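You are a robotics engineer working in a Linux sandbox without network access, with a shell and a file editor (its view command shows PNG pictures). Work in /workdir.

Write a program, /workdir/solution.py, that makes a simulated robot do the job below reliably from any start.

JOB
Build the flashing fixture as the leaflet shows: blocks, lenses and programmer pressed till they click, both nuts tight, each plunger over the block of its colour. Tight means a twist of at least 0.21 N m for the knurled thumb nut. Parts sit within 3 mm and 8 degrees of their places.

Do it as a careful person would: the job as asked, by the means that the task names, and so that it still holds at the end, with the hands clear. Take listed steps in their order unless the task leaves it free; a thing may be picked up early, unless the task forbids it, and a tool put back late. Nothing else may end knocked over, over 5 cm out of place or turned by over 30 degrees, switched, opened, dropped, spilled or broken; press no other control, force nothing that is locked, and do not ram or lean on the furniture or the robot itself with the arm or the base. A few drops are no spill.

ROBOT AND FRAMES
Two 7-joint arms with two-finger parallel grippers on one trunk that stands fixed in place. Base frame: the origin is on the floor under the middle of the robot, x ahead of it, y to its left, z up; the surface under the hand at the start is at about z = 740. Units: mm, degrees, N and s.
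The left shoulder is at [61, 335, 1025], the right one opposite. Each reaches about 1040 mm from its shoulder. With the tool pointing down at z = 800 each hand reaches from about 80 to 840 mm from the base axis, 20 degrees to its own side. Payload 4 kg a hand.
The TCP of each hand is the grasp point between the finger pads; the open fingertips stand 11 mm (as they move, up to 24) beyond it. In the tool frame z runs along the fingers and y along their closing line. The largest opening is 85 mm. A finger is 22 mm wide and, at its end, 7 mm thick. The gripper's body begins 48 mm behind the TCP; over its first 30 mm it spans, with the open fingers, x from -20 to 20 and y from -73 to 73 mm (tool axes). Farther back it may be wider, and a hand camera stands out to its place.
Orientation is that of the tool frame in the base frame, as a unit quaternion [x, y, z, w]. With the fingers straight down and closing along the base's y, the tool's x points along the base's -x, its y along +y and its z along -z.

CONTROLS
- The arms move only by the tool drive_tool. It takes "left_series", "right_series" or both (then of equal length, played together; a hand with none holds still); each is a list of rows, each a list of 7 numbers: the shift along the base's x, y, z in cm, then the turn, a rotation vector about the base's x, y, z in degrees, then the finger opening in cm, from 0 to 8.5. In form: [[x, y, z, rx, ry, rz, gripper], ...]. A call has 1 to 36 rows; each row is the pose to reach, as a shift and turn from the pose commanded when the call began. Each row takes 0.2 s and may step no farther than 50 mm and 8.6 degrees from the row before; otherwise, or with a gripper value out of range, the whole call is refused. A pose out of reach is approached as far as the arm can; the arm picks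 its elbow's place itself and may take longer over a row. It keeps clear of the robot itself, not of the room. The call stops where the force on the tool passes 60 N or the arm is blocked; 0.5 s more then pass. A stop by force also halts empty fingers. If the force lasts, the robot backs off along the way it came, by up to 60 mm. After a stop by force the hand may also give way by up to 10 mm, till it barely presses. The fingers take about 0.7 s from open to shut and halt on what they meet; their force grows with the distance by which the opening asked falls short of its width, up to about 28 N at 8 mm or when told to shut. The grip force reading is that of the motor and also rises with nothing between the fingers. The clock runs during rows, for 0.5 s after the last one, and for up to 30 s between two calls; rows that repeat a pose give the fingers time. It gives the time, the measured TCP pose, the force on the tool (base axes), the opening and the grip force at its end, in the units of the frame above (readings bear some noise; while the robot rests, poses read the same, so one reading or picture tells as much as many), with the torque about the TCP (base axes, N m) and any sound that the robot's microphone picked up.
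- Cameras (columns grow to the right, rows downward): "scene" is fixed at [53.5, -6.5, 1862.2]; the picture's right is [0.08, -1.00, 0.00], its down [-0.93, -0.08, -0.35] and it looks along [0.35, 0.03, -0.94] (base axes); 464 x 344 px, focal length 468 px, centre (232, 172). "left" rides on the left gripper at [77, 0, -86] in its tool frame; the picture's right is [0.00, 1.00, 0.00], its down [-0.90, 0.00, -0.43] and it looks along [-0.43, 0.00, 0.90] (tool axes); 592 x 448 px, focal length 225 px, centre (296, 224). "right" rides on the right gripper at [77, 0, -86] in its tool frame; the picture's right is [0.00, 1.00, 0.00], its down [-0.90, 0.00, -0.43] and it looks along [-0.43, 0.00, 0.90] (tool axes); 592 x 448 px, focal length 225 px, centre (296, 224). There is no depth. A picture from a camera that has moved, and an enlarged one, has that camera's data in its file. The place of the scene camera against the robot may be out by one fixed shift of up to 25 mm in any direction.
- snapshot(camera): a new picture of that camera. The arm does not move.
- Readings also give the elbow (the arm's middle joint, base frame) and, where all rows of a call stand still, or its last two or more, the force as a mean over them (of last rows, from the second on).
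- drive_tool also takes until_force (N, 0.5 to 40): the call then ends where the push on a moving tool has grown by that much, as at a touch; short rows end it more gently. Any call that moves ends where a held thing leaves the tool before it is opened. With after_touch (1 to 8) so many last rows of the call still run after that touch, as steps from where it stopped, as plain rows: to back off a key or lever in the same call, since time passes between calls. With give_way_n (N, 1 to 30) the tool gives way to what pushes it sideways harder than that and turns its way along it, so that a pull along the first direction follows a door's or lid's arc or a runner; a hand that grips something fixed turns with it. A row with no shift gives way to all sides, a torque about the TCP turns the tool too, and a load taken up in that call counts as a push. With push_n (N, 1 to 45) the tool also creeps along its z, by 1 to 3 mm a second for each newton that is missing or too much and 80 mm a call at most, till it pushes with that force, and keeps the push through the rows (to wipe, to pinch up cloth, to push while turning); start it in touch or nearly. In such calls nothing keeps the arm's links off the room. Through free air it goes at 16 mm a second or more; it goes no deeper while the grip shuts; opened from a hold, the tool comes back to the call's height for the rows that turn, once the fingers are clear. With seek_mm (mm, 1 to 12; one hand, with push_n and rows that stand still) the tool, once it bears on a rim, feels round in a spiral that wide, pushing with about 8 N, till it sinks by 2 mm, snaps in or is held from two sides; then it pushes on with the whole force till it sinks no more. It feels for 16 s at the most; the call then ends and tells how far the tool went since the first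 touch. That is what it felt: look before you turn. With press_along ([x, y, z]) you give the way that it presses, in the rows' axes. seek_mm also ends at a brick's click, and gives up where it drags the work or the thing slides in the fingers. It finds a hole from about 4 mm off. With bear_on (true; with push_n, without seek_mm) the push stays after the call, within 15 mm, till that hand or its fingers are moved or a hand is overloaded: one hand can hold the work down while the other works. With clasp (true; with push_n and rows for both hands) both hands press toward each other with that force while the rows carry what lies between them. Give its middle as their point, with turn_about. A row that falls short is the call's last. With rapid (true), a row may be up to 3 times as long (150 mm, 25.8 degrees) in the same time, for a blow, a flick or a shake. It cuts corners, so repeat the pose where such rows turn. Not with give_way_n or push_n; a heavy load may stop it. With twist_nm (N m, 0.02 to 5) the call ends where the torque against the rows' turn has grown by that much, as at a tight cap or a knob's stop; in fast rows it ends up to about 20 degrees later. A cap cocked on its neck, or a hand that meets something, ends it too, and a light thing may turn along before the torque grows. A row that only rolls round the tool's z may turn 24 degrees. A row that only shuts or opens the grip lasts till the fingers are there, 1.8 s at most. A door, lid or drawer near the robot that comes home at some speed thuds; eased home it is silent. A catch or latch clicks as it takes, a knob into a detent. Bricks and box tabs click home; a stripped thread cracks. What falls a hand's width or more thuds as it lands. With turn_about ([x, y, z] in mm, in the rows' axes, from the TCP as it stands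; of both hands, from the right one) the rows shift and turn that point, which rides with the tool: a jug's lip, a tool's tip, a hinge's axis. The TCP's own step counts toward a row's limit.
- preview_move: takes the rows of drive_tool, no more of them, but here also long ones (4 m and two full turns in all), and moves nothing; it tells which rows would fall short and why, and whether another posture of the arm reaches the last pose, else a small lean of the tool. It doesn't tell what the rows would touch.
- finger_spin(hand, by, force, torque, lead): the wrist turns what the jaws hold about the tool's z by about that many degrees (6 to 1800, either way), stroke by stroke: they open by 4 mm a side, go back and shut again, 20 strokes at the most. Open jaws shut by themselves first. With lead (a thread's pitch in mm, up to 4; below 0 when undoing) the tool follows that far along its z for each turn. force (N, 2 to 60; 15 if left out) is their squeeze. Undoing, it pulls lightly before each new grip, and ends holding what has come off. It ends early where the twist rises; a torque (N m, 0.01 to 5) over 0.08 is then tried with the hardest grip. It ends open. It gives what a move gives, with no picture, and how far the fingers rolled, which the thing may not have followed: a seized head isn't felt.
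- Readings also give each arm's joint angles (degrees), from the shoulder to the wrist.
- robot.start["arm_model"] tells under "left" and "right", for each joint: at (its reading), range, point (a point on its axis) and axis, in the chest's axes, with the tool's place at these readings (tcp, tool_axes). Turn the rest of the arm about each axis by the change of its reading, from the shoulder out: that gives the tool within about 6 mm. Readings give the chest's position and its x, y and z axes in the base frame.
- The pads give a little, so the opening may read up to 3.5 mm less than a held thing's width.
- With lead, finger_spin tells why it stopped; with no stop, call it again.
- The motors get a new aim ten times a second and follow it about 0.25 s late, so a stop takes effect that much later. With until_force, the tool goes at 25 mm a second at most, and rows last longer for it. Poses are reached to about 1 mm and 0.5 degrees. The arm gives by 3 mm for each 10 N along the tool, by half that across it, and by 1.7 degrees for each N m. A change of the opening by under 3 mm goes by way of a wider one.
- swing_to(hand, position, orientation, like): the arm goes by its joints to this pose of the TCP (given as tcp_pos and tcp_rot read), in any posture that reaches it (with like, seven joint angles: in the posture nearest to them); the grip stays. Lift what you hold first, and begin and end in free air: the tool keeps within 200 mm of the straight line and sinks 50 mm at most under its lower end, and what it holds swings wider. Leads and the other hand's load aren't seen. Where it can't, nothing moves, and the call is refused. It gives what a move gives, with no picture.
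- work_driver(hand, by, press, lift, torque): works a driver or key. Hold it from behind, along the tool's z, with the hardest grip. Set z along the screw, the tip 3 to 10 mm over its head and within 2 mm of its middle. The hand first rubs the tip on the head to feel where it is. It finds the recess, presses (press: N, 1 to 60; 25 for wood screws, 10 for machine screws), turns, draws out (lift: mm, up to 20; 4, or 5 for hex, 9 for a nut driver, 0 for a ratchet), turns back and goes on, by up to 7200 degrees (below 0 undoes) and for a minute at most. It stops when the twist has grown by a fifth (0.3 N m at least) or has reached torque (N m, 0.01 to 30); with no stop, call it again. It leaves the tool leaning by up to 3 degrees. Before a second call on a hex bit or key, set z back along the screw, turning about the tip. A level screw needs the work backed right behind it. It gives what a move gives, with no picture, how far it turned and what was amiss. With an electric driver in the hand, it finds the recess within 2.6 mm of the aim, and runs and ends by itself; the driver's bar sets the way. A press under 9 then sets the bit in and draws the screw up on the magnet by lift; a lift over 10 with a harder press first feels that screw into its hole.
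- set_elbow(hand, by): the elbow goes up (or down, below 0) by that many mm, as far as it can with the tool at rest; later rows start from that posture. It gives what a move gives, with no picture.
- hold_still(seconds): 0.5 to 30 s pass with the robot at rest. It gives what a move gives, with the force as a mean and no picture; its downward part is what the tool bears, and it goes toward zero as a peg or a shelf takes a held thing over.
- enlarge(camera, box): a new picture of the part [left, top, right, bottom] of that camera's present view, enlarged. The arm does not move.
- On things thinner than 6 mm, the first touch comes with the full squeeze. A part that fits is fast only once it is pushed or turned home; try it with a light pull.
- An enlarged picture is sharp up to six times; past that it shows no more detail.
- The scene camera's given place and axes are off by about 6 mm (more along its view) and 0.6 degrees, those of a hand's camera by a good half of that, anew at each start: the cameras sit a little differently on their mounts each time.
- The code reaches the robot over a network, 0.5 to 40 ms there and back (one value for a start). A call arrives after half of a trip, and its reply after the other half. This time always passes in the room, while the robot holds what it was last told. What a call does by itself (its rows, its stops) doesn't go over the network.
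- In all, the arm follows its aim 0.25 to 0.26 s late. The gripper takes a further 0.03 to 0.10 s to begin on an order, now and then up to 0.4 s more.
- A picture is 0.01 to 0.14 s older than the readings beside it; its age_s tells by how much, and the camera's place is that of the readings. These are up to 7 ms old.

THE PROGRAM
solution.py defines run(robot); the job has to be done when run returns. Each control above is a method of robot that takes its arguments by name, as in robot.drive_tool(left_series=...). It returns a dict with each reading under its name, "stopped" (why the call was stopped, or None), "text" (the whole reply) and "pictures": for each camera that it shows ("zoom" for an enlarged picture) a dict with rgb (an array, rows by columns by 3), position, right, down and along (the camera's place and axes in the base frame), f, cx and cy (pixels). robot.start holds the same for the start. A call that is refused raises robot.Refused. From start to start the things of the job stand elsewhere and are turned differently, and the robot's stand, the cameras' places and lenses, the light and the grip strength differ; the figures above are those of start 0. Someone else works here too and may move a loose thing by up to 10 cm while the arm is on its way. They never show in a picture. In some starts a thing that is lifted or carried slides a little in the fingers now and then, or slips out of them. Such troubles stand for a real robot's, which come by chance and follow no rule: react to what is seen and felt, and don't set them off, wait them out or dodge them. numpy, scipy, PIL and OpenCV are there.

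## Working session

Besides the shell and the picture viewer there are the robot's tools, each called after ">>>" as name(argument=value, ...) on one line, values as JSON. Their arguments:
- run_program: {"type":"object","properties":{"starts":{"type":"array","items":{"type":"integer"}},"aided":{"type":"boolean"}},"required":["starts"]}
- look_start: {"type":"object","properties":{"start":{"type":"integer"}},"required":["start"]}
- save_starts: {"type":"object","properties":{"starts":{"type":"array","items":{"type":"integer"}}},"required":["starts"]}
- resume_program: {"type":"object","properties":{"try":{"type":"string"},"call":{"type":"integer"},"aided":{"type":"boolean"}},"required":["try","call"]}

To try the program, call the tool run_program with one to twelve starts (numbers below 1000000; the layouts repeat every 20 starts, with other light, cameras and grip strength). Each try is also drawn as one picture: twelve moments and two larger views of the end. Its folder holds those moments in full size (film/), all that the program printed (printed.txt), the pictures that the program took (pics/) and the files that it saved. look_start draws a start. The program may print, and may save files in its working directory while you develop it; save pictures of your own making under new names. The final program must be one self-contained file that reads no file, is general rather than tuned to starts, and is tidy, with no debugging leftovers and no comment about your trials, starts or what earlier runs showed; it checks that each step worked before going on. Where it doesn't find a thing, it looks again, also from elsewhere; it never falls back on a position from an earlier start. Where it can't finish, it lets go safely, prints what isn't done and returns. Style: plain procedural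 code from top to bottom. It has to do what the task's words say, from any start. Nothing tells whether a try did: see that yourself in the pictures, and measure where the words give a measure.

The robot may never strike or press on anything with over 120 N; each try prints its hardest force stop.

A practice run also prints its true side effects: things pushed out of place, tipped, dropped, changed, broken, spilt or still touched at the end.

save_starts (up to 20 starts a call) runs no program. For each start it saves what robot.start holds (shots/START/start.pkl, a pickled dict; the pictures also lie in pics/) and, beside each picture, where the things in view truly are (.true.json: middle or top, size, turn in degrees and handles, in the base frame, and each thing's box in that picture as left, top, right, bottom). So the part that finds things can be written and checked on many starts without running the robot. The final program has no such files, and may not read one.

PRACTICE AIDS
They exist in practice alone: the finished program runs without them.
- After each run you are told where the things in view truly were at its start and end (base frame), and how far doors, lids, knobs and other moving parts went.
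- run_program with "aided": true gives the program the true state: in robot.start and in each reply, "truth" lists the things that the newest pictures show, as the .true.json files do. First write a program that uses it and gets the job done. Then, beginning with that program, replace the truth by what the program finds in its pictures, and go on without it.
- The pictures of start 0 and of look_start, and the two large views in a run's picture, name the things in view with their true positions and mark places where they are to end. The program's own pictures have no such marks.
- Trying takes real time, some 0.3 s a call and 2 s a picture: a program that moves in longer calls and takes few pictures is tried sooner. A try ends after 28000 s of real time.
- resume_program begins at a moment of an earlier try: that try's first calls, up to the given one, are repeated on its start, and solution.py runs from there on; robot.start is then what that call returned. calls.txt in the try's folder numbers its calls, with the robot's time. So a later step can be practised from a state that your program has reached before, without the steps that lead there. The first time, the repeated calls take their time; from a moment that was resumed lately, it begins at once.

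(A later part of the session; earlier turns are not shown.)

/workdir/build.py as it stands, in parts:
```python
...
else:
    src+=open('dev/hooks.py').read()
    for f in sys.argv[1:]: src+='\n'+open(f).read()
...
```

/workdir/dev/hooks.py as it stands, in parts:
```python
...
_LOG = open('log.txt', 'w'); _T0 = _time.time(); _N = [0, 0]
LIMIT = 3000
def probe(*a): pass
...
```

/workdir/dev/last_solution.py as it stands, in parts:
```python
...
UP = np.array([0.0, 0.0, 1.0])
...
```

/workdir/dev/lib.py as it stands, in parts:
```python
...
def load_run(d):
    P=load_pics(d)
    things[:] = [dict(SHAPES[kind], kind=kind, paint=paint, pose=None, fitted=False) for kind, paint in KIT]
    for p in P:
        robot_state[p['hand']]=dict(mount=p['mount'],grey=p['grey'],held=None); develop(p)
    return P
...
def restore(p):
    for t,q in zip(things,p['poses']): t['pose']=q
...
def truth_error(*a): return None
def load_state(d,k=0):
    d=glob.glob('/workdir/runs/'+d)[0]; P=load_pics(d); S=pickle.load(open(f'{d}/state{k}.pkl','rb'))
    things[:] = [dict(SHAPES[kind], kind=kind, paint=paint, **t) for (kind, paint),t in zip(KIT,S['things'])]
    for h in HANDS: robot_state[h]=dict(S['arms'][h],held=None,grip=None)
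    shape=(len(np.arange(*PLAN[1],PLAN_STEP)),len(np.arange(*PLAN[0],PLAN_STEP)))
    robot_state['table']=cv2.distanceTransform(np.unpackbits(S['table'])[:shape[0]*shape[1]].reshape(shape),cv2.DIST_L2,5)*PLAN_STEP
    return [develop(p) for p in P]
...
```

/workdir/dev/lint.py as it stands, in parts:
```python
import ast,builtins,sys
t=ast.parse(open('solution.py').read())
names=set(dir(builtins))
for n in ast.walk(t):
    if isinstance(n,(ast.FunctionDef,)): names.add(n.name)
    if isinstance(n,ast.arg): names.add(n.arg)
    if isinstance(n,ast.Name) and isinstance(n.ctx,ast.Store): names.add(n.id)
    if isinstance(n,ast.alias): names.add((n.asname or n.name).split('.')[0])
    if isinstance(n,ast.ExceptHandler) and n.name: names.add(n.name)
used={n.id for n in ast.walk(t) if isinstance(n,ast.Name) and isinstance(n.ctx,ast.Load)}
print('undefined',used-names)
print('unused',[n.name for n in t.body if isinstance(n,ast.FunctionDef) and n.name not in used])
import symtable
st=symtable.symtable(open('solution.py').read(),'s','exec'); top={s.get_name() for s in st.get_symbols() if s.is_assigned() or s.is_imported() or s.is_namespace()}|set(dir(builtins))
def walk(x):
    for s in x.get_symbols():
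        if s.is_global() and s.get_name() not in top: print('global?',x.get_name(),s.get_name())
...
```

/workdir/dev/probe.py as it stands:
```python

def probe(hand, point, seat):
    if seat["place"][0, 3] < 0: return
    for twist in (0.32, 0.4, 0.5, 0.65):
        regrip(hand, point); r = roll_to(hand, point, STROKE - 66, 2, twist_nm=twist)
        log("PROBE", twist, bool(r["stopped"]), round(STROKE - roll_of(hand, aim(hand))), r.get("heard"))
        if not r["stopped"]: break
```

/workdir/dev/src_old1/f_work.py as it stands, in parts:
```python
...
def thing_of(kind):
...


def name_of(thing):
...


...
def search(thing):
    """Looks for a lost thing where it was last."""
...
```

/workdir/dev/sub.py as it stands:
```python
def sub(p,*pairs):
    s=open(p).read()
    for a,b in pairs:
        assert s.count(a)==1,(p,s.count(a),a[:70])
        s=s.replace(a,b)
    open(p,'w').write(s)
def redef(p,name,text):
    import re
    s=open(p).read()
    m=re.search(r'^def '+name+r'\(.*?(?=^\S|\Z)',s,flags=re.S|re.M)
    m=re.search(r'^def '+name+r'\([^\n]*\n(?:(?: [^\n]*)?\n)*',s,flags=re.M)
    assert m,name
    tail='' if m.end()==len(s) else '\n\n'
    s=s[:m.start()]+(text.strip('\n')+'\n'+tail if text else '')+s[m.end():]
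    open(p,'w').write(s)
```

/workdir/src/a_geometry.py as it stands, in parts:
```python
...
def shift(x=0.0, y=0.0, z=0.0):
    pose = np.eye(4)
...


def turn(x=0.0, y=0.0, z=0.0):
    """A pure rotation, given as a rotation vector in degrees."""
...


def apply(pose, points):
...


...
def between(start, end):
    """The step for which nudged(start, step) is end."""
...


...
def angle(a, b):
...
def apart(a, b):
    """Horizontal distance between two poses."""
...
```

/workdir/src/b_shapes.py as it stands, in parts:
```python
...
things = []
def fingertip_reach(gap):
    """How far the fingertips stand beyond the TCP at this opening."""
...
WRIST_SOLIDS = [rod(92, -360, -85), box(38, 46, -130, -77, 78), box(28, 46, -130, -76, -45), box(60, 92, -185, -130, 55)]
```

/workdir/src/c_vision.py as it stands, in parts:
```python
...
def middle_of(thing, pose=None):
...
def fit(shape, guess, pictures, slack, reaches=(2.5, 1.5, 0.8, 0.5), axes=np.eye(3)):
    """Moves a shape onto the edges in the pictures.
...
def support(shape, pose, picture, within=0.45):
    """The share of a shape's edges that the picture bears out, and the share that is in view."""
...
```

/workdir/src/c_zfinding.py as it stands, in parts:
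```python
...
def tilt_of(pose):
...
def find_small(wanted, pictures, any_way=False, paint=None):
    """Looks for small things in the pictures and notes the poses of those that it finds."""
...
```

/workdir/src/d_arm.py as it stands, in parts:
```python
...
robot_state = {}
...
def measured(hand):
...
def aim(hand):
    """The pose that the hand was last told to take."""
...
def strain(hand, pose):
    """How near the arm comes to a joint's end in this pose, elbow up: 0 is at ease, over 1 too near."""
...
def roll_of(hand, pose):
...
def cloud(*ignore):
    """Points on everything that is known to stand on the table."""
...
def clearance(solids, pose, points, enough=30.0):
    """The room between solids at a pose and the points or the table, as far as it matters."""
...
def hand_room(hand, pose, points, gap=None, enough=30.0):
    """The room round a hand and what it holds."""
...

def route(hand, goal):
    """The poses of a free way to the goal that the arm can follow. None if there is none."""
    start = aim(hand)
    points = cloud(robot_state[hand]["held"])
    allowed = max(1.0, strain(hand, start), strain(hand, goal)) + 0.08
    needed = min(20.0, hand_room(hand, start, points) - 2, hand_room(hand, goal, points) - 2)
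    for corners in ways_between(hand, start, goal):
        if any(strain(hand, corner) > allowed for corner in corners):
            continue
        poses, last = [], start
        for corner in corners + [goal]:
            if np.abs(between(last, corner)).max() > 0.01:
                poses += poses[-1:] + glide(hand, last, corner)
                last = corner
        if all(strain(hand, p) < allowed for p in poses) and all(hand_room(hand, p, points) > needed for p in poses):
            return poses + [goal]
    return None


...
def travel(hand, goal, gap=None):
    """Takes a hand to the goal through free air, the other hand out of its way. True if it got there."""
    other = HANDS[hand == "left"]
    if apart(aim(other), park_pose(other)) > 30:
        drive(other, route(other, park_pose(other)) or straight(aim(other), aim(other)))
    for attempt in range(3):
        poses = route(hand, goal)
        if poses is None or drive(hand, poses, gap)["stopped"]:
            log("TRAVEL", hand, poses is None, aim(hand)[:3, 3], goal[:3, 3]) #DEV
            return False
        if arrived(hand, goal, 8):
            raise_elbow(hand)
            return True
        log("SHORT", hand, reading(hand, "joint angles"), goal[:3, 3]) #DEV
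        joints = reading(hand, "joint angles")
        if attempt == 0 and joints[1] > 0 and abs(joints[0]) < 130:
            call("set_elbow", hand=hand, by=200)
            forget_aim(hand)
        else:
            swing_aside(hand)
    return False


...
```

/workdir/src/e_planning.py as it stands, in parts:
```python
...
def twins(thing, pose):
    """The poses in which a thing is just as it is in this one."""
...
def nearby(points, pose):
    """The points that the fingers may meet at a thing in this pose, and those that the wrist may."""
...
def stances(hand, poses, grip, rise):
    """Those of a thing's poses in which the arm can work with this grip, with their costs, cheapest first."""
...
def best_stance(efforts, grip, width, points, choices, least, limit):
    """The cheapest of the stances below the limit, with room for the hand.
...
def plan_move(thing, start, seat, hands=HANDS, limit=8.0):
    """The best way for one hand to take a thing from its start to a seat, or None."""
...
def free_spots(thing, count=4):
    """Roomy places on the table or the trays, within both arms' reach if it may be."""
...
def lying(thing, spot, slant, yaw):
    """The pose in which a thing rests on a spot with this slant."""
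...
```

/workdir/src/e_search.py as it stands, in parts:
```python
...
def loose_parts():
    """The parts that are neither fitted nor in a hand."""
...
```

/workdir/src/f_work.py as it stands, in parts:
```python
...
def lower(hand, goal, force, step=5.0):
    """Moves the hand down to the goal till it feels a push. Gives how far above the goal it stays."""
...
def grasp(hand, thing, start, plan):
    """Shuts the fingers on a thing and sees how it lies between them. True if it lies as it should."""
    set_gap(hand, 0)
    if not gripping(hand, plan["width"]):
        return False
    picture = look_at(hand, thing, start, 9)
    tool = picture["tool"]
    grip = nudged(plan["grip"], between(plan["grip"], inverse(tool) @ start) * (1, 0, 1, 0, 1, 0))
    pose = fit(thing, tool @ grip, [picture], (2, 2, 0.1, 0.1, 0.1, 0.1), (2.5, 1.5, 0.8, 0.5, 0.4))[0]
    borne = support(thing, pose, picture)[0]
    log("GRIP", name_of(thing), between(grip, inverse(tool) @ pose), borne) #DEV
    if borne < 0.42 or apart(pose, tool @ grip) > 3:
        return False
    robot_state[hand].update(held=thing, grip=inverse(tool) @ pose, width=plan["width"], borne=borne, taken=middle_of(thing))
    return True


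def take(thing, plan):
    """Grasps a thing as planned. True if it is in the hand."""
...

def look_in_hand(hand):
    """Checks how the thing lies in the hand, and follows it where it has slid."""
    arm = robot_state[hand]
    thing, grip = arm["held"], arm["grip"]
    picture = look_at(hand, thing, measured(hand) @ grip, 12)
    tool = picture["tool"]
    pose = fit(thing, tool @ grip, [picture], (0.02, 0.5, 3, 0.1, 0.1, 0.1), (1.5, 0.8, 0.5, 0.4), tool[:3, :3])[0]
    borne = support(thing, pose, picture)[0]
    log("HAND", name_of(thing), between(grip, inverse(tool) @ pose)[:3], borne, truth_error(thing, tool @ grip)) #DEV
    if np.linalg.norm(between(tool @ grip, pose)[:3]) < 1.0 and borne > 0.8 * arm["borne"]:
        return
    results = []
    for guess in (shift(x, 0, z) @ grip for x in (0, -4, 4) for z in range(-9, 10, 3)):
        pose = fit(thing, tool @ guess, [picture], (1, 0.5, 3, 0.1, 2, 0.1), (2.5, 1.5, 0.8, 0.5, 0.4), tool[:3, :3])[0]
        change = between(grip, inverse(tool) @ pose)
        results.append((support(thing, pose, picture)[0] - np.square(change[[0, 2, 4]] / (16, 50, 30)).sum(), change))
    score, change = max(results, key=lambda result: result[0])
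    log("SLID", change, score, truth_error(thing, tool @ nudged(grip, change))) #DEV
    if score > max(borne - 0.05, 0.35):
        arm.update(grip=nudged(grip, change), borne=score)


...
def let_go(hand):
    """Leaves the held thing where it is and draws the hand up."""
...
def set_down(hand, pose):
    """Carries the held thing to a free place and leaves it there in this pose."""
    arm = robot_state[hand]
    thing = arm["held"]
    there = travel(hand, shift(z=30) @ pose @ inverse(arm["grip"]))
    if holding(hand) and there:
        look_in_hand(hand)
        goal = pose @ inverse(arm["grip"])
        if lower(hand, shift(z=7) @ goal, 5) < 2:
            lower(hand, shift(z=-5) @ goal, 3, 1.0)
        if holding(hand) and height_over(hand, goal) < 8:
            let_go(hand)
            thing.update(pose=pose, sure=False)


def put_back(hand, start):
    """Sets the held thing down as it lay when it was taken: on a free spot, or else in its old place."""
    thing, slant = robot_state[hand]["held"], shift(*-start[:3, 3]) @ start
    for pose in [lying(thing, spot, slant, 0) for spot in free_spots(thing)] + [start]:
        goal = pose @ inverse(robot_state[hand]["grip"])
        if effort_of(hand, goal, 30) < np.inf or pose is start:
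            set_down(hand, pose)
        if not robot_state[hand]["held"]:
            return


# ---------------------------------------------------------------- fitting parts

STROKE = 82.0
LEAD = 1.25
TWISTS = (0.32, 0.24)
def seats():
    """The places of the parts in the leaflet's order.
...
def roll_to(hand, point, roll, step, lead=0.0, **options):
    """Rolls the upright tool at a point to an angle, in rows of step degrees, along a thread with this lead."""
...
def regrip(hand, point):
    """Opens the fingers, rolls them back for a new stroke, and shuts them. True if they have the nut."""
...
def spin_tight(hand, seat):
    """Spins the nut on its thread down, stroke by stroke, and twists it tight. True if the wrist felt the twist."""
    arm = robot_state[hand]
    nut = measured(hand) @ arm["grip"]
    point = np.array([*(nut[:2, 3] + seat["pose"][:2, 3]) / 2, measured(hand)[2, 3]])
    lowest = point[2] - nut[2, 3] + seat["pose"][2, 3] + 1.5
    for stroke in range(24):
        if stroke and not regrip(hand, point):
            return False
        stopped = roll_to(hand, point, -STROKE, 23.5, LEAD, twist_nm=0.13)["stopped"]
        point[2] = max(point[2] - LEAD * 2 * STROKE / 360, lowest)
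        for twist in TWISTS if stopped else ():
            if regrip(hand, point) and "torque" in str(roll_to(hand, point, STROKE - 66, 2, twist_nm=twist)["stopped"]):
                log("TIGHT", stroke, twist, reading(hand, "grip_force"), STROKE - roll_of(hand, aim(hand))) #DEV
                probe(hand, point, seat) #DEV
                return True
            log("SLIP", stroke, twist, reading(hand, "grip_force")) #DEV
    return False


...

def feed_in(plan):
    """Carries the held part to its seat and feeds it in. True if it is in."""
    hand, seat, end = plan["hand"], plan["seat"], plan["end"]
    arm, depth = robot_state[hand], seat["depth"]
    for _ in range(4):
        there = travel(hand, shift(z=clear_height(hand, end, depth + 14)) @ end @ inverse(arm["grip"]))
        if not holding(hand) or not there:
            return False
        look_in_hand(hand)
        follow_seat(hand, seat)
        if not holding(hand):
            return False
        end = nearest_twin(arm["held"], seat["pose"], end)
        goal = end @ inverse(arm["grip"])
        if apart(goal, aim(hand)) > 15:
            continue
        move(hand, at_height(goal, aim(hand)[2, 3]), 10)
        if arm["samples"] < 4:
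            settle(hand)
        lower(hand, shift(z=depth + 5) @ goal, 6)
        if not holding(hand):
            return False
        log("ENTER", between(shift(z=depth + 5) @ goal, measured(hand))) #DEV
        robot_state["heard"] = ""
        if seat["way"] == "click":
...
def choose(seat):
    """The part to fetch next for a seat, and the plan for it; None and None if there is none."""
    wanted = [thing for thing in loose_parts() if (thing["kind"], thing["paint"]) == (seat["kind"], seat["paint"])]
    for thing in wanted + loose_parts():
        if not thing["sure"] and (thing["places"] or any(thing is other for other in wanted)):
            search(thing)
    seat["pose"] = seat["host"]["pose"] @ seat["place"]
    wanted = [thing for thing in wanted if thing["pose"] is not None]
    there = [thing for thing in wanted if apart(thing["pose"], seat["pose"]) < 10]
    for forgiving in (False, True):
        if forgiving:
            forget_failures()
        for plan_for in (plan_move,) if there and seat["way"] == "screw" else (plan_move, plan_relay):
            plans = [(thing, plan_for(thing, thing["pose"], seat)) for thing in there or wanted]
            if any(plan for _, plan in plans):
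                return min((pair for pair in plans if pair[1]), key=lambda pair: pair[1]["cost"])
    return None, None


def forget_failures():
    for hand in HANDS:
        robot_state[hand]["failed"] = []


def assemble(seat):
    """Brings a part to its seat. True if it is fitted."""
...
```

View /workdir/a.png

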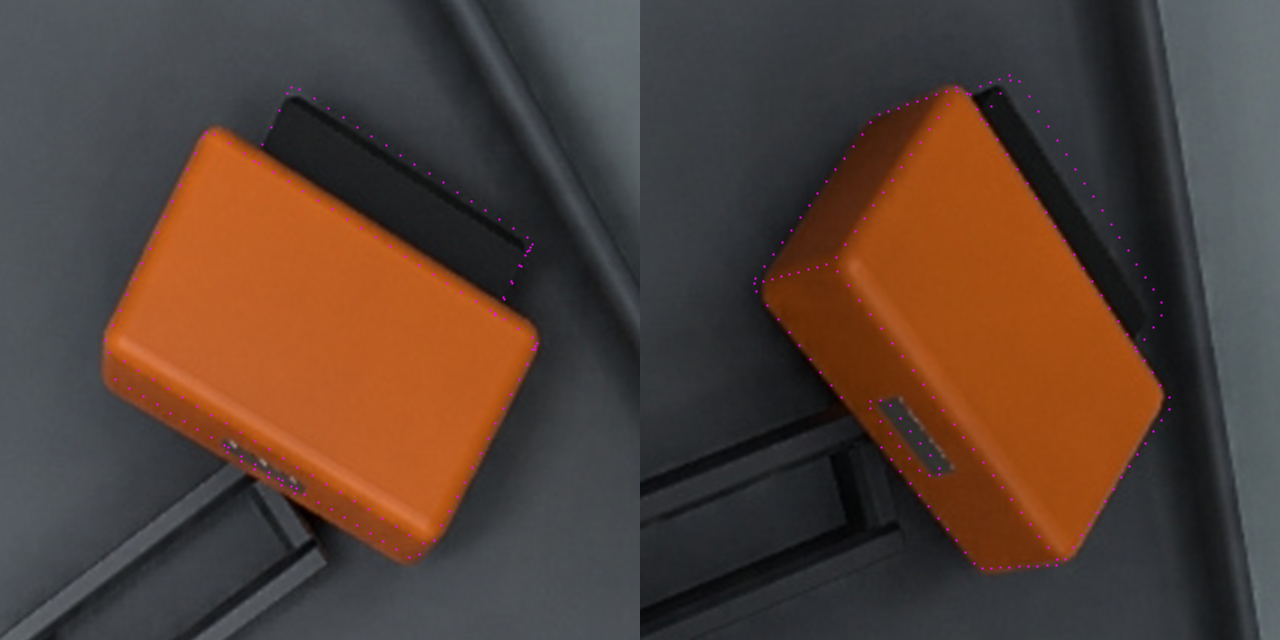

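```bash
cd /workdir; export OMP_NUM_THREADS=1 OPENBLAS_NUM_THREADS=1; cat > /tmp/ed2.py <<'EOF'
exec(open('dev/sub.py').read())
redef('src/f_work.py','look_in_hand','''def refitted(thing, grip, picture, guesses, give):
    """The best of the grips fitted from these guesses, which may pitch by give degrees, and its score."""
    tool, results = picture["tool"], []
    for guess in guesses:
        pose = fit(thing, tool @ guess, [picture], (1.5, 0.4, 3, 0.1, give, 0.1), (2.5, 1.5, 1, 0.7, 0.5, 0.4), tool[:3, :3])[0]
        change = np.abs(between(grip, inverse(tool) @ pose)[[0, 2, 4]])
        doubt = min(np.square(change / (16, 50, 60 if give > 2 else 30)).sum(), 0.2)
        results.append((support(thing, pose, picture)[0] - doubt, inverse(tool) @ pose))
    return max(results, key=lambda result: result[0])


def look_in_hand(hand):
    """Checks how the thing lies in the hand, and follows it where it has slid or pitched between the fingers."""
    arm = robot_state[hand]
    thing, grip = arm["held"], arm["grip"]
    picture = look_at(hand, thing, measured(hand) @ grip, 12)
    tool, pads = picture["tool"], shift(z=fingertip_reach(arm["width"]) - 6)
    pose = fit(thing, tool @ grip, [picture], (0.02, 0.5, 3, 0.1, 0.1, 0.1), (1.5, 0.8, 0.5, 0.4), tool[:3, :3])[0]
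    borne, slid = support(thing, pose, picture)[0], np.linalg.norm(between(tool @ grip, pose)[:3]) > 1.0
    log("HAND", name_of(thing), between(grip, inverse(tool) @ pose)[:3], borne, truth_error(thing, tool @ grip)) #DEV
    options = [(support(thing, tool @ grip, picture)[0] + 0.04, grip)] if not slid else []
    if slid or borne < 0.8 * arm["borne"]:
        options.append(refitted(thing, grip, picture, [shift(x, 0, z) @ grip for x in (0, -4, 4) for z in range(-9, 10, 3)], 2))
    for span in (24, 96):
        lacking = max(score for score, _ in options) < 0.75 * arm["borne"]
        if lacking or (span == 24 and arm["aslant"]):
            guesses = [pads @ turn(y=pitch) @ inverse(pads) @ grip for pitch in range(-span, span + 1, 8)]
            options.append(refitted(thing, grip, picture, guesses, 8))
    score, best = max(options, key=lambda option: option[0])
    log("SLID", between(grip, best), score, truth_error(thing, tool @ best)) if best is not grip else 0 #DEV
    if best is not grip and score > 0.35:
        arm.update(grip=best, borne=score)
''')
sub('src/f_work.py',
('''    robot_state[hand].update(held=thing, grip=inverse(tool) @ pose, width=plan["width"], borne=borne, taken=middle_of(thing))
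''','''    robot_state[hand].update(held=thing, grip=inverse(tool) @ pose, width=plan["width"], borne=borne,
                             taken=middle_of(thing), aslant=tilt_of(start) > 1)
'''))
EOF
python3 /tmp/ed2.py; cat > dev/h3.py <<'EOF'
# replay look_in_hand on all logged in-hand pictures
exec(open('/workdir/dev/lib.py').read())
import re
out=[]
def log(*a): out.append(a)
for d in sorted(sum([glob.glob('runs/'+a) for a in sys.argv[1:]],[])):
    if not os.path.exists(d+'/pics.pkl'): continue
    P=None; last=None
    for l in open(d+'/log.txt'):
        m=re.match(r'  pic (\d+)',l)
        if m: last=int(m[1])
        if l.startswith('GRIP'):
            P=P or load_run(d); b0=float(l.split()[-1]); 
        if l.startswith('PICK'): pick=last
        if l.startswith('HAND'):
            p=P[last-1]; restore(p); t=things[p['held']]; tool=p['tool']; grip=p['grip']
            was=P[pick-1]['poses'][p['held']]
            robot_state[p['hand']].update(held=t,grip=grip,borne=b0,width=round(p['gap'])+1,aslant=tilt_of(was)>1)
            look_at=lambda *a: p; measured=lambda h: tool
            out.clear(); t0=time.time(); look_in_hand(p['hand']); g=robot_state[p['hand']]['grip']
            tr=re.search(r'T\[(.*?)\].*tilt (.*)',l)
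            if g is not grip or out[0][3]<0.8*b0:
                e=tr and np.array(tr[1].split(),float); c=(0,0,-12) if t['kind']=='plunger' else t['middle']
                print(d[-3:],last,t['kind'],'b0 %.2f now %.2f -> %.2f'%(b0,out[0][3],robot_state[p['hand']]['borne']),between(grip,g)[[0,1,2,4]].round(1),'| truth',tr and (e,(e+apply(tool@g,c)-apply(tool@grip,c)).round(1),tr[2]),round(time.time()-t0,1))
EOF
python3 dev/h3.py '018_start*' '015_start*'
```

```text
100 99 bar b0 0.44 now 0.66 -> 0.95 [ 2.2  0.4 -3.  -0.1] | truth (array([ 0.1,  2.8, -3.9]), array([-0.3,  0.6, -0.9]), '0.2/0') 0.4
100 215 nut b0 0.93 now 0.73 -> 0.93 [0. 0. 0. 0.] | truth (array([ 0.3,  0.2, -0.4]), array([ 0.3,  0.2, -0.4]), '0.2/1') 0.4
100 223 nut b0 0.93 now 0.89 -> 0.87 [-0.8  0.2  0.4  0.3] | truth (array([0.8, 0. , 0.2]), array([-0.1,  0.2, -0.2]), '0.4/0') 0.1
103 132 nut b0 0.85 now 0.87 -> 0.88 [-0.2  0.  -0.6  0.1] | truth (array([-0.3,  0.6, -0.2]), array([-0.4,  0.8,  0.4]), '0.1/0') 0.1
103 141 nut b0 0.89 now 0.85 -> 0.86 [ 0.2  0.1 -1.   0.4] | truth (array([ 0.2, -0.1, -0.6]), array([ 0.3, -0.3,  0.4]), '0.2/0') 0.1
103 143 nut b0 0.89 now 0.84 -> 0.85 [-0.4  0.  -1.  -0.1] | truth (array([ 0.2,  0.5, -1.2]), array([-0.1,  0.8, -0.2]), '0.1/0') 0.4
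103 195 nut b0 0.88 now 0.80 -> 0.81 [ 0.6  0.  -1.4  0.6] | truth (array([-0.4, -0.2, -0.9]), array([-0.5, -0.7,  0.5]), '0.2/1') 0.1
103 197 nut b0 0.88 now 0.84 -> 0.85 [-0.5  0.  -0.6 -0.5] | truth (array([-0.3,  0.6, -1.5]), array([-0.6,  1. , -0.9]), '0.2/1') 0.2
103 204 nut b0 0.87 now 0.78 -> 0.79 [-0.1  0.  -1.1 -0.5] | truth (array([-0.5,  0.8, -1. ]), array([-0.5,  0.7,  0.1]), '0.2/1') 0.5
103 210 nut b0 0.87 now 0.85 -> 0.83 [ 0.4  0.  -1.3  1.1] | truth (array([ 0.3,  0.8, -1.9]), array([ 0.4,  0.6, -0.6]), '0.2/1') 0.1
103 236 nut b0 0.90 now 0.87 -> 0.88 [-0.1 -0.  -0.6  0.2] | truth (array([ 0.1,  0.1, -0.9]), array([ 0.1,  0.2, -0.3]), '0.2/0') 0.1
103 249 nut b0 0.82 now 0.88 -> 0.88 [-0.1  0.  -0.7 -0.1] | truth (array([-0.1, -0.1, -1. ]), array([-0.1, -0.2, -0.3]), '0.2/0') 0.1
104 34 block b0 0.57 now 0.24 -> 0.54 [0.3 0.  3.8 0. ] | truth (array([-1.2,  0.2,  4.1]), array([-0.9,  0.4,  0.3]), '0.2/0') 0.3
104 59 block b0 0.76 now 0.79 -> 0.86 [-0.4 -0.2  4.2  0.8] | truth None 0.3
104 176 bar b0 1.00 now 0.41 -> 0.91 [ 1.5  0.2  1.9 -0.2] | truth (array([0.2, 0.3, 2.2]), array([ 0.9,  0.5, -0.2]), '0.2/0') 0.5
105 40 programmer b0 0.50 now 0.58 -> 0.66 [ 1.2 -0.  -0.6 -2. ] | truth None 0.6
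105 99 bar b0 1.00 now 0.93 -> 0.93 [-0.1  0.   3.4 -0.1] | truth (array([ 0.4, -0.7,  3.1]), array([ 0.4, -0.6, -0.3]), '0.1/0') 0.5
105 152 nut b0 0.94 now 0.29 -> 0.80 [-2.3  0.  -0.9  0.2] | truth (array([ 2. , -0.5, -0.8]), array([-0.3,  0.1,  0.1]), '0.6/0') 0.5
105 203 nut b0 0.90 now 0.28 -> 0.79 [-1.4 -0.1 -1.6 -0.2] | truth (array([ 0.7,  0.8, -1.7]), array([-0.6,  0.5, -0.1]), '0.3/0') 0.4
105 256 nut b0 0.88 now 0.85 -> 0.85 [ 0.2 -0.1 -0.9  0.5] | truth (array([ 0.2,  0.1, -0.6]), array([0.4, 0. , 0.3]), '0.1/0') 0.1
105 258 nut b0 0.88 now 0.87 -> 0.88 [ 0.1 -0.1 -0.8  0.3] | truth (array([ 0.5,  0. , -0.6]), array([ 0.6, -0. ,  0.2]), '0.4/0') 0.3
105 456 nut b0 0.89 now 0.69 -> 0.71 [-0.  -0.  -1.5  0.5] | truth (array([-0.7, -0.3, -1.1]), array([-0.7, -0.2,  0.4]), '0.0/0') 0.3
105 511 nut b0 0.89 now 0.84 -> 0.84 [-0.2  0.  -0.9 -0.5] | truth (array([ 0.5, -0.2, -1.1]), array([ 0.4, -0.1, -0.2]), '0.1/0') 0.3
105 607 nut b0 0.89 now 0.81 -> 0.81 [ 0.4 -0.  -1.   0.8] | truth (array([-0.1, -0.8, -1. ]), array([-0.3, -0.5,  0. ]), '0.1/1') 0.2
105 609 nut b0 0.89 now 0.83 -> 0.82 [ 0.2 -0.  -1.1 -0.2] | truth (array([-0.1,  0.1, -0.9]), array([-0.2,  0.3,  0.2]), '0.2/1') 0.1
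105 611 nut b0 0.89 now 0.82 -> 0.82 [ 0.1 -0.  -1.1 -0.3] | truth (array([-0.2,  0.1, -1.1]), array([-0.1, -0. , -0. ]), '0.2/0') 0.1
107 82 ring b0 0.98 now 0.62 -> 0.97 [-1.4  0.  -0.2 -2.5] | truth (array([-0.2,  0.3,  0.6]), array([-0.6, -0.1, -0.4]), '0.1/3') 0.4
107 122 nut b0 0.48 now 0.51 -> 0.80 [-0.1 -0.2  2.2  3.8] | truth (array([-0.4, -0.3, -3.2]), array([-0.9, -1. , -5.3]), '4.9/180') 0.1
107 127 nut b0 0.55 now 0.44 -> 0.79 [ 0.9 -0.1  1.7  4.6] | truth (array([-0.7,  0.7, -3.5]), array([-0.6,  0.7, -5.2]), '5.1/180') 0.1
107 157 nut b0 0.55 now 0.54 -> 0.77 [ 0.5 -0.2  1.6  5.1] | truth (array([ 0.3, -0.7, -3.1]), array([-0. , -0.9, -4.7]), '5.4/180') 0.1
107 162 nut b0 0.46 now 0.52 -> 0.75 [-2.1  0.3  4.1  1.1] | truth (array([2.1, 1.7, 0.3]), array([ 0.2,  0.6, -3.8]), '0.2/180') 0.3
107 167 nut b0 0.51 now 0.59 -> 0.86 [0.4 0.2 1.3 4.3] | truth (array([ 0.6,  0.1, -3.3]), array([ 0.3,  0.2, -4.6]), '4.1/180') 0.1
110 44 programmer b0 0.86 now 0.57 -> 0.79 [-1.1  0.1  5.2  3. ] | truth None 0.4
110 59 lens b0 0.93 now 0.73 -> 0.93 [0. 0. 0. 0.] | truth None 0.3
110 74 bush b0 0.93 now 0.93 -> 0.97 [0.1 0.  1.9 4.3] | truth (array([-0.2,  0.6,  1.2]), array([ 0.6,  0.3, -0.1]), '0.3/179') 0.1
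117 59 block b0 0.72 now 0.72 -> 0.93 [-0.8  0.1  1.9 -3.1] | truth None 0.1
117 60 block b0 0.72 now 0.72 -> 0.95 [-0.8 -0.1  1.9 -3.1] | truth None 0.1
117 70 block b0 0.93 now 0.78 -> 0.96 [-1.4  0.1  1.7 -2. ] | truth None 0.1
117 76 block b0 0.70 now 0.90 -> 0.97 [-0.8  0.1  0.7 -2.2] | truth None 0.1
117 77 block b0 0.70 now 0.74 -> 0.96 [-1.3  0.2  1.3 -2.3] | truth None 0.1
117 87 block b0 0.82 now 0.82 -> 0.96 [-1.2  0.1  1.5 -1.7] | truth None 0.1
118 93 sleeve b0 0.81 now 0.75 -> 0.80 [-0.2 -0.  -1.7  0.9] | truth (array([-0.4,  0.5, -2.2]), array([-0.9,  0.3, -0.5]), '0.3/0') 0.4
118 122 nut b0 0.95 now 0.25 -> 0.82 [-1.   0.  -2.9 -0.1] | truth (array([ 0.7, -0.3, -3.3]), array([-0.2,  0. , -0.4]), '0.3/0') 0.5
118 135 nut b0 0.87 now 0.87 -> 0.88 [-0.5 -0.  -0.4 -0.4] | truth (array([ 0.5,  0.5, -0.5]), array([ 0.1,  0.7, -0.1]), '0.4/1') 0.2
118 137 nut b0 0.87 now 0.87 -> 0.88 [-0.6 -0.  -0.5 -0.5] | truth (array([-0. , -0.2, -0.5]), array([-0.5,  0. , -0. ]), '0.4/1') 0.5
118 146 nut b0 0.76 now 0.77 -> 0.76 [-1.   0.  -1.1 -0.3] | truth (array([ 0.6,  0.9, -1.5]), array([-0.1,  0.3, -0.4]), '0.3/1') 0.5
118 152 nut b0 0.76 now 0.86 -> 0.85 [ 0.2 -0.  -1.3  0.1] | truth (array([-0.5, -0.4, -1.5]), array([-0.4, -0.2, -0.2]), '0.3/0') 0.3
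118 153 nut b0 0.76 now 0.30 -> 0.80 [-0.1 -0.   4.1  0.1] | truth (array([-0.2, -0.6,  2.8]), array([-0.2, -0.6, -1.3]), '0.2/1') 0.3
118 160 nut b0 0.89 now 0.83 -> 0.83 [-0.5 -0.1 -0.5 -0.3] | truth (array([ 0.5,  0.2, -1. ]), array([ 0.3,  0.6, -0.5]), '0.2/0') 0.4
118 166 nut b0 0.89 now 0.83 -> 0.84 [-0.  -0.  -0.7  0. ] | truth (array([-0.6,  0.1, -1.1]), array([-0.6,  0.1, -0.4]), '0.4/0') 0.1
118 176 nut b0 0.80 now 0.84 -> 0.85 [-0.5  0.  -0.6 -0.3] | truth (array([-0.1,  0.2, -1.4]), array([-0.3, -0.3, -0.8]), '0.3/1') 0.4
118 191 nut b0 0.84 now 0.41 -> 0.86 [-1.  -0.  -5.9  0.1] | truth (array([ 0.9,  0.6, -6.6]), array([-0.1,  0.5, -0.7]), '0.6/1') 0.5
118 197 nut b0 0.84 now 0.64 -> 0.81 [-1.7  0.   0.9  0.1] | truth (array([0.4, 1.6, 0.7]), array([-0.6,  0.3, -0.2]), '0.1/0') 0.4
118 208 nut b0 0.91 now 0.91 -> 0.93 [-0.3  0.  -0.4  0.1] | truth (array([-0.1,  0.1, -0.6]), array([-0.4,  0.1, -0.2]), '0.2/0') 0.2
118 210 nut b0 0.91 now 0.86 -> 0.88 [-0.6  0.  -0.6 -0.4] | truth (array([-0.2,  0.4, -1.1]), array([-0.7,  0.7, -0.5]), '0.3/0') 0.3
118 219 nut b0 0.82 now 0.88 -> 0.88 [-0.   0.  -1.   0.2] | truth (array([ 0.3, -0.9, -0.9]), array([ 0.3, -0.9,  0.1]), '0.6/1') 0.4
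118 232 nut b0 0.75 now 0.75 -> 0.76 [ 0.2 -0.1 -1.1  0.2] | truth (array([-0.1,  0.3, -0.8]), array([0. , 0.1, 0.3]), '0.3/0') 0.1
118 234 nut b0 0.75 now 0.80 -> 0.80 [ 0.2 -0.1 -1.2  0. ] | truth (array([-0.5,  0.8, -1.3]), array([-0.4,  0.7, -0.1]), '0.3/0') 0.4
118 236 nut b0 0.75 now 0.81 -> 0.80 [ 0.9  0.  -0.2  1. ] | truth (array([-1. ,  0.8,  0.1]), array([-0.7,  0. ,  0.3]), '0.2/1') 0.1
118 249 nut b0 0.83 now 0.76 -> 0.79 [-0.6  0.1 -0.5  0. ] | truth (array([-0.4,  0.2, -1.5]), array([-0.8,  0.7, -1. ]), '0.3/0') 0.4
103 28 block b0 0.89 now 0.70 -> 0.77 [-0.8 -0.5  0.8 -0.6] | truth None 0.3
103 119 plunger b0 0.80 now 0.88 -> 0.99 [0.7 0.  0.4 4.6] | truth (array([-1. , -0.9, -0.4]), array([ 0.3,  0.2, -0. ]), '0.0/4') 0.2
103 126 plunger b0 0.93 now 0.90 -> 0.94 [-0.7 -0.   0.8 -0.5] | truth (array([ 0.2, -0.1,  0.3]), array([0.9, 0.9, 0.4]), '0.2/0') 0.3
104 33 block b0 0.78 now 0.83 -> 0.86 [-0.4 -0.1  2.5 -0.4] | truth None 0.3
104 93 bar b0 1.00 now 0.93 -> 0.94 [-0.  -0.   3.8 -0. ] | truth (array([0.6, 0.1, 3.7]), array([ 0.6,  0.1, -0.1]), '0.2/0') 0.4
104 110 plunger b0 0.74 now 0.70 -> 0.84 [-0.3 -0.1 -0.2 -4.1] | truth (array([-0.5, -0.6, -1.9]), array([-0.6, -0.2, -0.9]), '79.0/83') 0.1
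104 115 plunger b0 0.97 now 0.84 -> 0.97 [0.9 0.  1.4 4.8] | truth (array([-0.8, -2.5, -0.1]), array([ 0.9, -0.5, -0.4]), '0.2/5') 0.1
107 97 bar b0 1.00 now 0.94 -> 0.94 [ 0.  -0.1  4.  -0.2] | truth (array([-0.4,  0.5,  4.2]), array([-0.4,  0.5,  0.2]), '0.2/0') 0.4
107 114 plunger b0 0.92 now 0.90 -> 0.93 [0.1 0.  0.1 1. ] | truth (array([-0.9, -0.3,  0.2]), array([-0.8, -0.2, -0.1]), '78.9/78') 0.2
110 40 programmer b0 0.96 now 0.72 -> 0.80 [-0.3 -0.2  2.4 -2.4] | truth None 0.4
110 129 plunger b0 0.91 now 0.90 -> 1.00 [0.4 0.  1.2 3.5] | truth (array([-0.8, -1.2,  0.1]), array([ 0.4,  0.3, -0.3]), '0.4/3') 0.1
118 23 block b0 0.78 now 0.86 -> 0.92 [-0.6 -0.2  3.7 -1. ] | truth (array([0.6, 0.3, 3.3]), array([ 0.8,  0.7, -0.4]), '0.1/1') 0.4
118 114 plunger b0 0.60 now 0.65 -> 0.88 [ -2.   -0.1   0.9 -15.2] | truth (array([2.6, 3.3, 1.4]), array([ 0.7,  0.2, -0.3]), '0.1/15') 0.2
118 116 plunger b0 0.60 now 0.35 -> 0.41 [ -1.6   0.4  -1.4 -10.3] | truth (array([ 9. , 13.7, -8. ]), array([ 7.4,  9.8, -8.4]), '0.1/77') 1.0
```

```bash
cd /workdir; export OMP_NUM_THREADS=1 OPENBLAS_NUM_THREADS=1; cat > dev/h4.py <<'EOF'
exec(open('/workdir/dev/lib.py').read())
P=load_run('runs/018_start118'); p=P[115]; restore(p); t=things[p['held']]; tool=p['tool']; grip=p['grip']
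print(apply(grip,(0,0,6)), fingertip_reach(22)-6)
for name,c in (('pad',np.array([0,0,fingertip_reach(22)-6])),('head',apply(grip,(0,0,6)))):
    for pitch in range(-96,97,8):
        g=shift(*c)@turn(y=pitch)@shift(*-c)@grip
        s,g2=refitted(t,grip,p,[g],8)
        if s>0.3: print(name,pitch,round(s,2),round(support(t,tool@g2,p)[0],2),between(grip,g2)[4].round(),apply(g2,(0,0,6)))
EOF
python3 dev/h4.py
```

```text
[-6.12  0.5  22.2 ] 17.973333333333333
pad -96 0.33 0.53 -91.0 [-3.68  0.6  14.7 ]
pad -88 0.33 0.53 -92.0 [-4.33  0.58 15.05]
pad -32 0.31 0.51 -29.0 [-7.63  1.01 19.2 ]
pad -24 0.33 0.53 -27.0 [-8.25  1.08 19.84]
pad -16 0.35 0.51 -19.0 [-8.89  1.05 21.16]
pad -8 0.38 0.46 -14.0 [-8.14  0.92 21.78]
pad 0 0.41 0.45 -10.0 [-7.22  0.91 21.76]
head -88 0.66 0.86 -77.0 [-8.46  0.08 24.66]
head -80 0.65 0.85 -77.0 [-8.59  0.08 24.83]
head -72 0.65 0.85 -77.0 [-8.66  0.07 24.93]
head -64 0.53 0.73 -69.0 [-6.67  0.08 24.06]
head -56 0.37 0.57 -64.0 [-8.1   0.09 24.9 ]
head -48 0.38 0.58 -63.0 [-7.26  0.07 23.38]
head -16 0.31 0.4 -17.0 [-7.03  1.   21.65]
head -8 0.4 0.45 -11.0 [-7.71  0.9  22.  ]
head 0 0.41 0.45 -10.0 [-7.22  0.91 21.76]
head 8 0.4 0.4 1.0 [-7.19  0.66 22.26]
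```

```bash
cd /workdir; export OMP_NUM_THREADS=1 OPENBLAS_NUM_THREADS=1; cat > /tmp/ed3.py <<'EOF'
exec(open('dev/sub.py').read())
sub('src/f_work.py',
('''    tool, pads = picture["tool"], shift(z=fingertip_reach(arm["width"]) - 6)
''','''    tool, pivot = picture["tool"], pivot_of(thing, grip, arm["width"])
'''),
('''[pads @ turn(y=pitch) @ inverse(pads) @ grip for''','''[pivot @ turn(y=pitch) @ inverse(pivot) @ grip for'''),
('''def refitted(''','''def pivot_of(thing, grip, width):
    """The point, in the tool's frame, about which a thing can pitch between the fingers."""
    _, _, low, high = min(thing["holds"], key=lambda hold: abs(hold[1] - width))
    band = apply(grip, np.outer(np.linspace(low, high, 21), UP))
    near = np.argsort(np.linalg.norm(band - (0, 0, fingertip_reach(width) - 6), axis=1))
    return shift(*band[near[:int(np.clip(250 / (high - low), 1, 21))]].mean(0))


def refitted('''))
redef('src/f_work.py','put_back','''def put_back(hand, start):
    """Sets the held thing down on a free spot, in the best rest that the hand can give it; or else in its old place."""
    arm = robot_state[hand]
    thing, points = arm["held"], cloud(arm["held"])
    for *tilt, period in thing["rests"]:
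        for spot in free_spots(thing):
            poses = [twin for yaw in range(0, max(period, 1), 30) for twin in twins(thing, lying(thing, spot, turn(*tilt), yaw))]
            pose = best_stance(stances(hand, poses, arm["grip"], 30), arm["grip"], arm["width"], nearby(points, shift(*spot)),
                               [(0, 0.0, arm["width"] + 7)], 0.1, 20)[1]
            if pose is not None:
                set_down(hand, pose)
            if not arm["held"]:
                return
    set_down(hand, start)
''')
sub('src/f_work.py',
('''        if apart(goal, aim(hand)) > 15:
            continue
''','''        if not workable(hand, shift(z=max(plan["release"], 0)) @ goal):
            return False
        if apart(goal, aim(hand)) > 15 or angle(goal[:3, 2], aim(hand)[:3, 2]) > 6:
            continue
'''),
('''def feed_in(''','''def workable(hand, goal):
    """Whether the arm reaches a pose, with room for its wrist."""
    return strain(hand, goal) < 1.1 and clearance(WRIST_SOLIDS, goal, cloud(robot_state[hand]["held"])) > 0


def feed_in('''),
('''        goal = pose @ inverse(arm["grip"])
        if lower(hand, shift(z=7) @ goal, 5) < 2:
''','''        goal = pose @ inverse(arm["grip"])
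        if workable(hand, goal) and lower(hand, shift(z=7) @ goal, 5) < 2:
'''))
redef('src/f_work.py','choose','''def parts_for(seat):
    return [thing for thing in loose_parts() if (thing["kind"], thing["paint"]) == (seat["kind"], seat["paint"])]


def choose(seat):
    """The part to fetch next for a seat, and the plan for it; None and None if there is none."""
    for thing in parts_for(seat) + [thing for thing in loose_parts() if thing["places"]]:
        if not thing["sure"]:
            search(thing)
    seat["pose"] = seat["host"]["pose"] @ seat["place"]
    wanted = [thing for thing in parts_for(seat) if thing["pose"] is not None]
    there = [thing for thing in wanted if apart(thing["pose"], seat["pose"]) < 10]
    for plan_for in (plan_move,) if there and seat["way"] == "screw" else (plan_move, plan_relay):
        plans = [(thing, plan_for(thing, thing["pose"], seat)) for thing in there or wanted]
        if any(plan for _, plan in plans):
            return min((pair for pair in plans if pair[1]), key=lambda pair: pair[1]["cost"])
    return None, None
''')
sub('src/f_work.py',
('''    forget_failures()
    for _ in range(12):
        thing, plan = choose(seat)
        if plan is None:
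            return False
''','''    forget_failures()
    doubts = 0
    for _ in range(14):
        thing, plan = choose(seat)
        if plan is None:
            log("NOPLAN", name_of(seat)) #DEV
            doubts += 1
            if doubts > 3:
                return False
            forget_failures()
            for thing in parts_for(seat):
                thing["sure"] = False
            continue
'''))
sub('src/d_arm.py',
('''    allowed = max(1.0, strain(hand, start), strain(hand, goal)) + 0.08
    needed = min(20.0, hand_room(hand, start, points) - 2, hand_room(hand, goal, points) - 2)
''','''    if strain(hand, goal) > 1.15 or hand_room(hand, goal, points) < 0:
        return None
    allowed = max(1.0, strain(hand, start), strain(hand, goal)) + 0.08
    needed = min(20.0, hand_room(hand, start, points) - 2, hand_room(hand, goal, points) - 2)
'''))
EOF
python3 /tmp/ed3.py; python3 dev/h3.py 018_start118 018_start104 | tail -8; cat > dev/p5.py <<'EOF'
exec(open('/workdir/dev/lib.py').read())
P=load_state('018_start105',3); ps=[P[20],P[21]]; t=thing_of('programmer'); keep=[x['pose'] for x in things]; restore(ps[0]); t['pose']=None
find_small([t],ps,True,'orange'); g=t['pose']
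for x,q in zip(things,keep): x['pose']=q
t['pose']=g; s=seats()[3]; s['pose']=s['host']['pose']@s['place']
for f in (plan_move,plan_relay):
    t0=time.time(); p=f(t,g,s); print(p and (p['cost'],p['hand'],p['width'],between(turn(),p['grip']),p['end'][:3,3]),time.time()-t0)
EOF
python3 dev/p5.py
```

```text
104 33 block b0 0.78 now 0.83 -> 0.86 [-0.4 -0.1  2.5 -0.4] | truth None 0.3
104 93 bar b0 1.00 now 0.93 -> 0.94 [-0.  -0.   3.8 -0. ] | truth (array([0.6, 0.1, 3.7]), array([ 0.6,  0.1, -0.1]), '0.2/0') 0.3
104 110 plunger b0 0.74 now 0.70 -> 0.85 [-0.3 -0.1 -0.2 -4.1] | truth (array([-0.5, -0.6, -1.9]), array([-0.6, -0.2, -0.9]), '79.0/83') 0.1
104 115 plunger b0 0.97 now 0.84 -> 0.97 [0.9 0.  1.4 5.1] | truth (array([-0.8, -2.5, -0.1]), array([ 1. , -0.4, -0.4]), '0.2/5') 0.1
118 23 block b0 0.78 now 0.86 -> 0.92 [-0.6 -0.2  3.7 -1. ] | truth (array([0.6, 0.3, 3.3]), array([ 0.8,  0.7, -0.4]), '0.1/1') 0.2
118 114 plunger b0 0.60 now 0.65 -> 0.88 [ -2.   -0.1   0.8 -15.2] | truth (array([2.6, 3.3, 1.4]), array([ 0.7,  0.2, -0.3]), '0.1/15') 0.1
118 116 plunger b0 0.60 now 0.35 -> 0.66 [ -1.8  -0.4  -5.  -77.2] | truth (array([ 9. , 13.7, -8. ]), array([ 0.7, -1. ,  2.7]), '0.1/77') 0.8
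(np.float64(5.720532040261419), 'left', 36, array([   1.23,   -0.  ,   34.2 ,  114.04, -114.04,  -24.24]), array([443.98,  44.02, 764.81])) 0.8369815349578857
(np.float64(3.519696729170642), 'left', 36, array([   1.23,   -0.  ,   34.2 ,  114.04, -114.04,  -24.24]), array([370.6, 120. , 740. ])) 1.6910531520843506
```

```bash
cd /workdir; export OMP_NUM_THREADS=1 OPENBLAS_NUM_THREADS=1; cat > /tmp/ed4.py <<'EOF'
exec(open('dev/sub.py').read())
sub('src/d_arm.py',
('def route(hand, goal):','def route(hand, goal, gap=None):'),
('''    if strain(hand, goal) > 1.15 or hand_room(hand, goal, points) < 0:
        return None
''','''    if strain(hand, goal) > 1.15 or hand_room(hand, goal, points, gap) < 0:
        return None
'''),
('''min(20.0, hand_room(hand, start, points) - 2, hand_room(hand, goal, points) - 2)''','''min(22.0, hand_room(hand, start, points, gap), hand_room(hand, goal, points, gap)) - 2'''),
('''        if all(strain(hand, p) < allowed for p in poses) and all(hand_room(hand, p, points) > needed for p in poses):
''','''        if all(strain(hand, p) < allowed for p in poses) and all(hand_room(hand, p, points, gap) > needed for p in poses):
'''),
('poses = route(hand, goal)\n','poses = route(hand, goal, gap)\n'))
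sub('src/f_work.py',('''                probe(hand, point, seat) #DEV
''',''))
sub('dev/hooks.py',('LIMIT = 3000','LIMIT = 6000'))
open('dev/probe.py','w').write('''
_dump = dump_state
def dump_state(n):
    _dump(n)
    if n == 3:
        seat = seats()[15]; seat["pose"] = seat["host"]["pose"] @ seat["place"]
        nut = min((t for t in things if t["kind"] == "nut"), key=lambda t: apart(t["pose"], seat["pose"]))
        was = nut["pose"]; plan = plan_move(nut, was, seat)
        if plan and take(nut, plan):
            hand = plan["hand"]; point = np.array([*was[:2, 3], measured(hand)[2, 3]])
            regrip(hand, point); r = roll_to(hand, point, STROKE - 66, 2, twist_nm=0.24)
            log("PROBE", bool(r["stopped"]), round(STROKE - roll_of(hand, aim(hand))), r.get("heard"))
            let_go(hand)
        nut.update(pose=was, fitted=True)
''')
EOF
python3 /tmp/ed4.py; python3 build.py dev/probe.py; python3 dev/lint.py
```

```text
undefined set()
unused ['run', 'probe']
```

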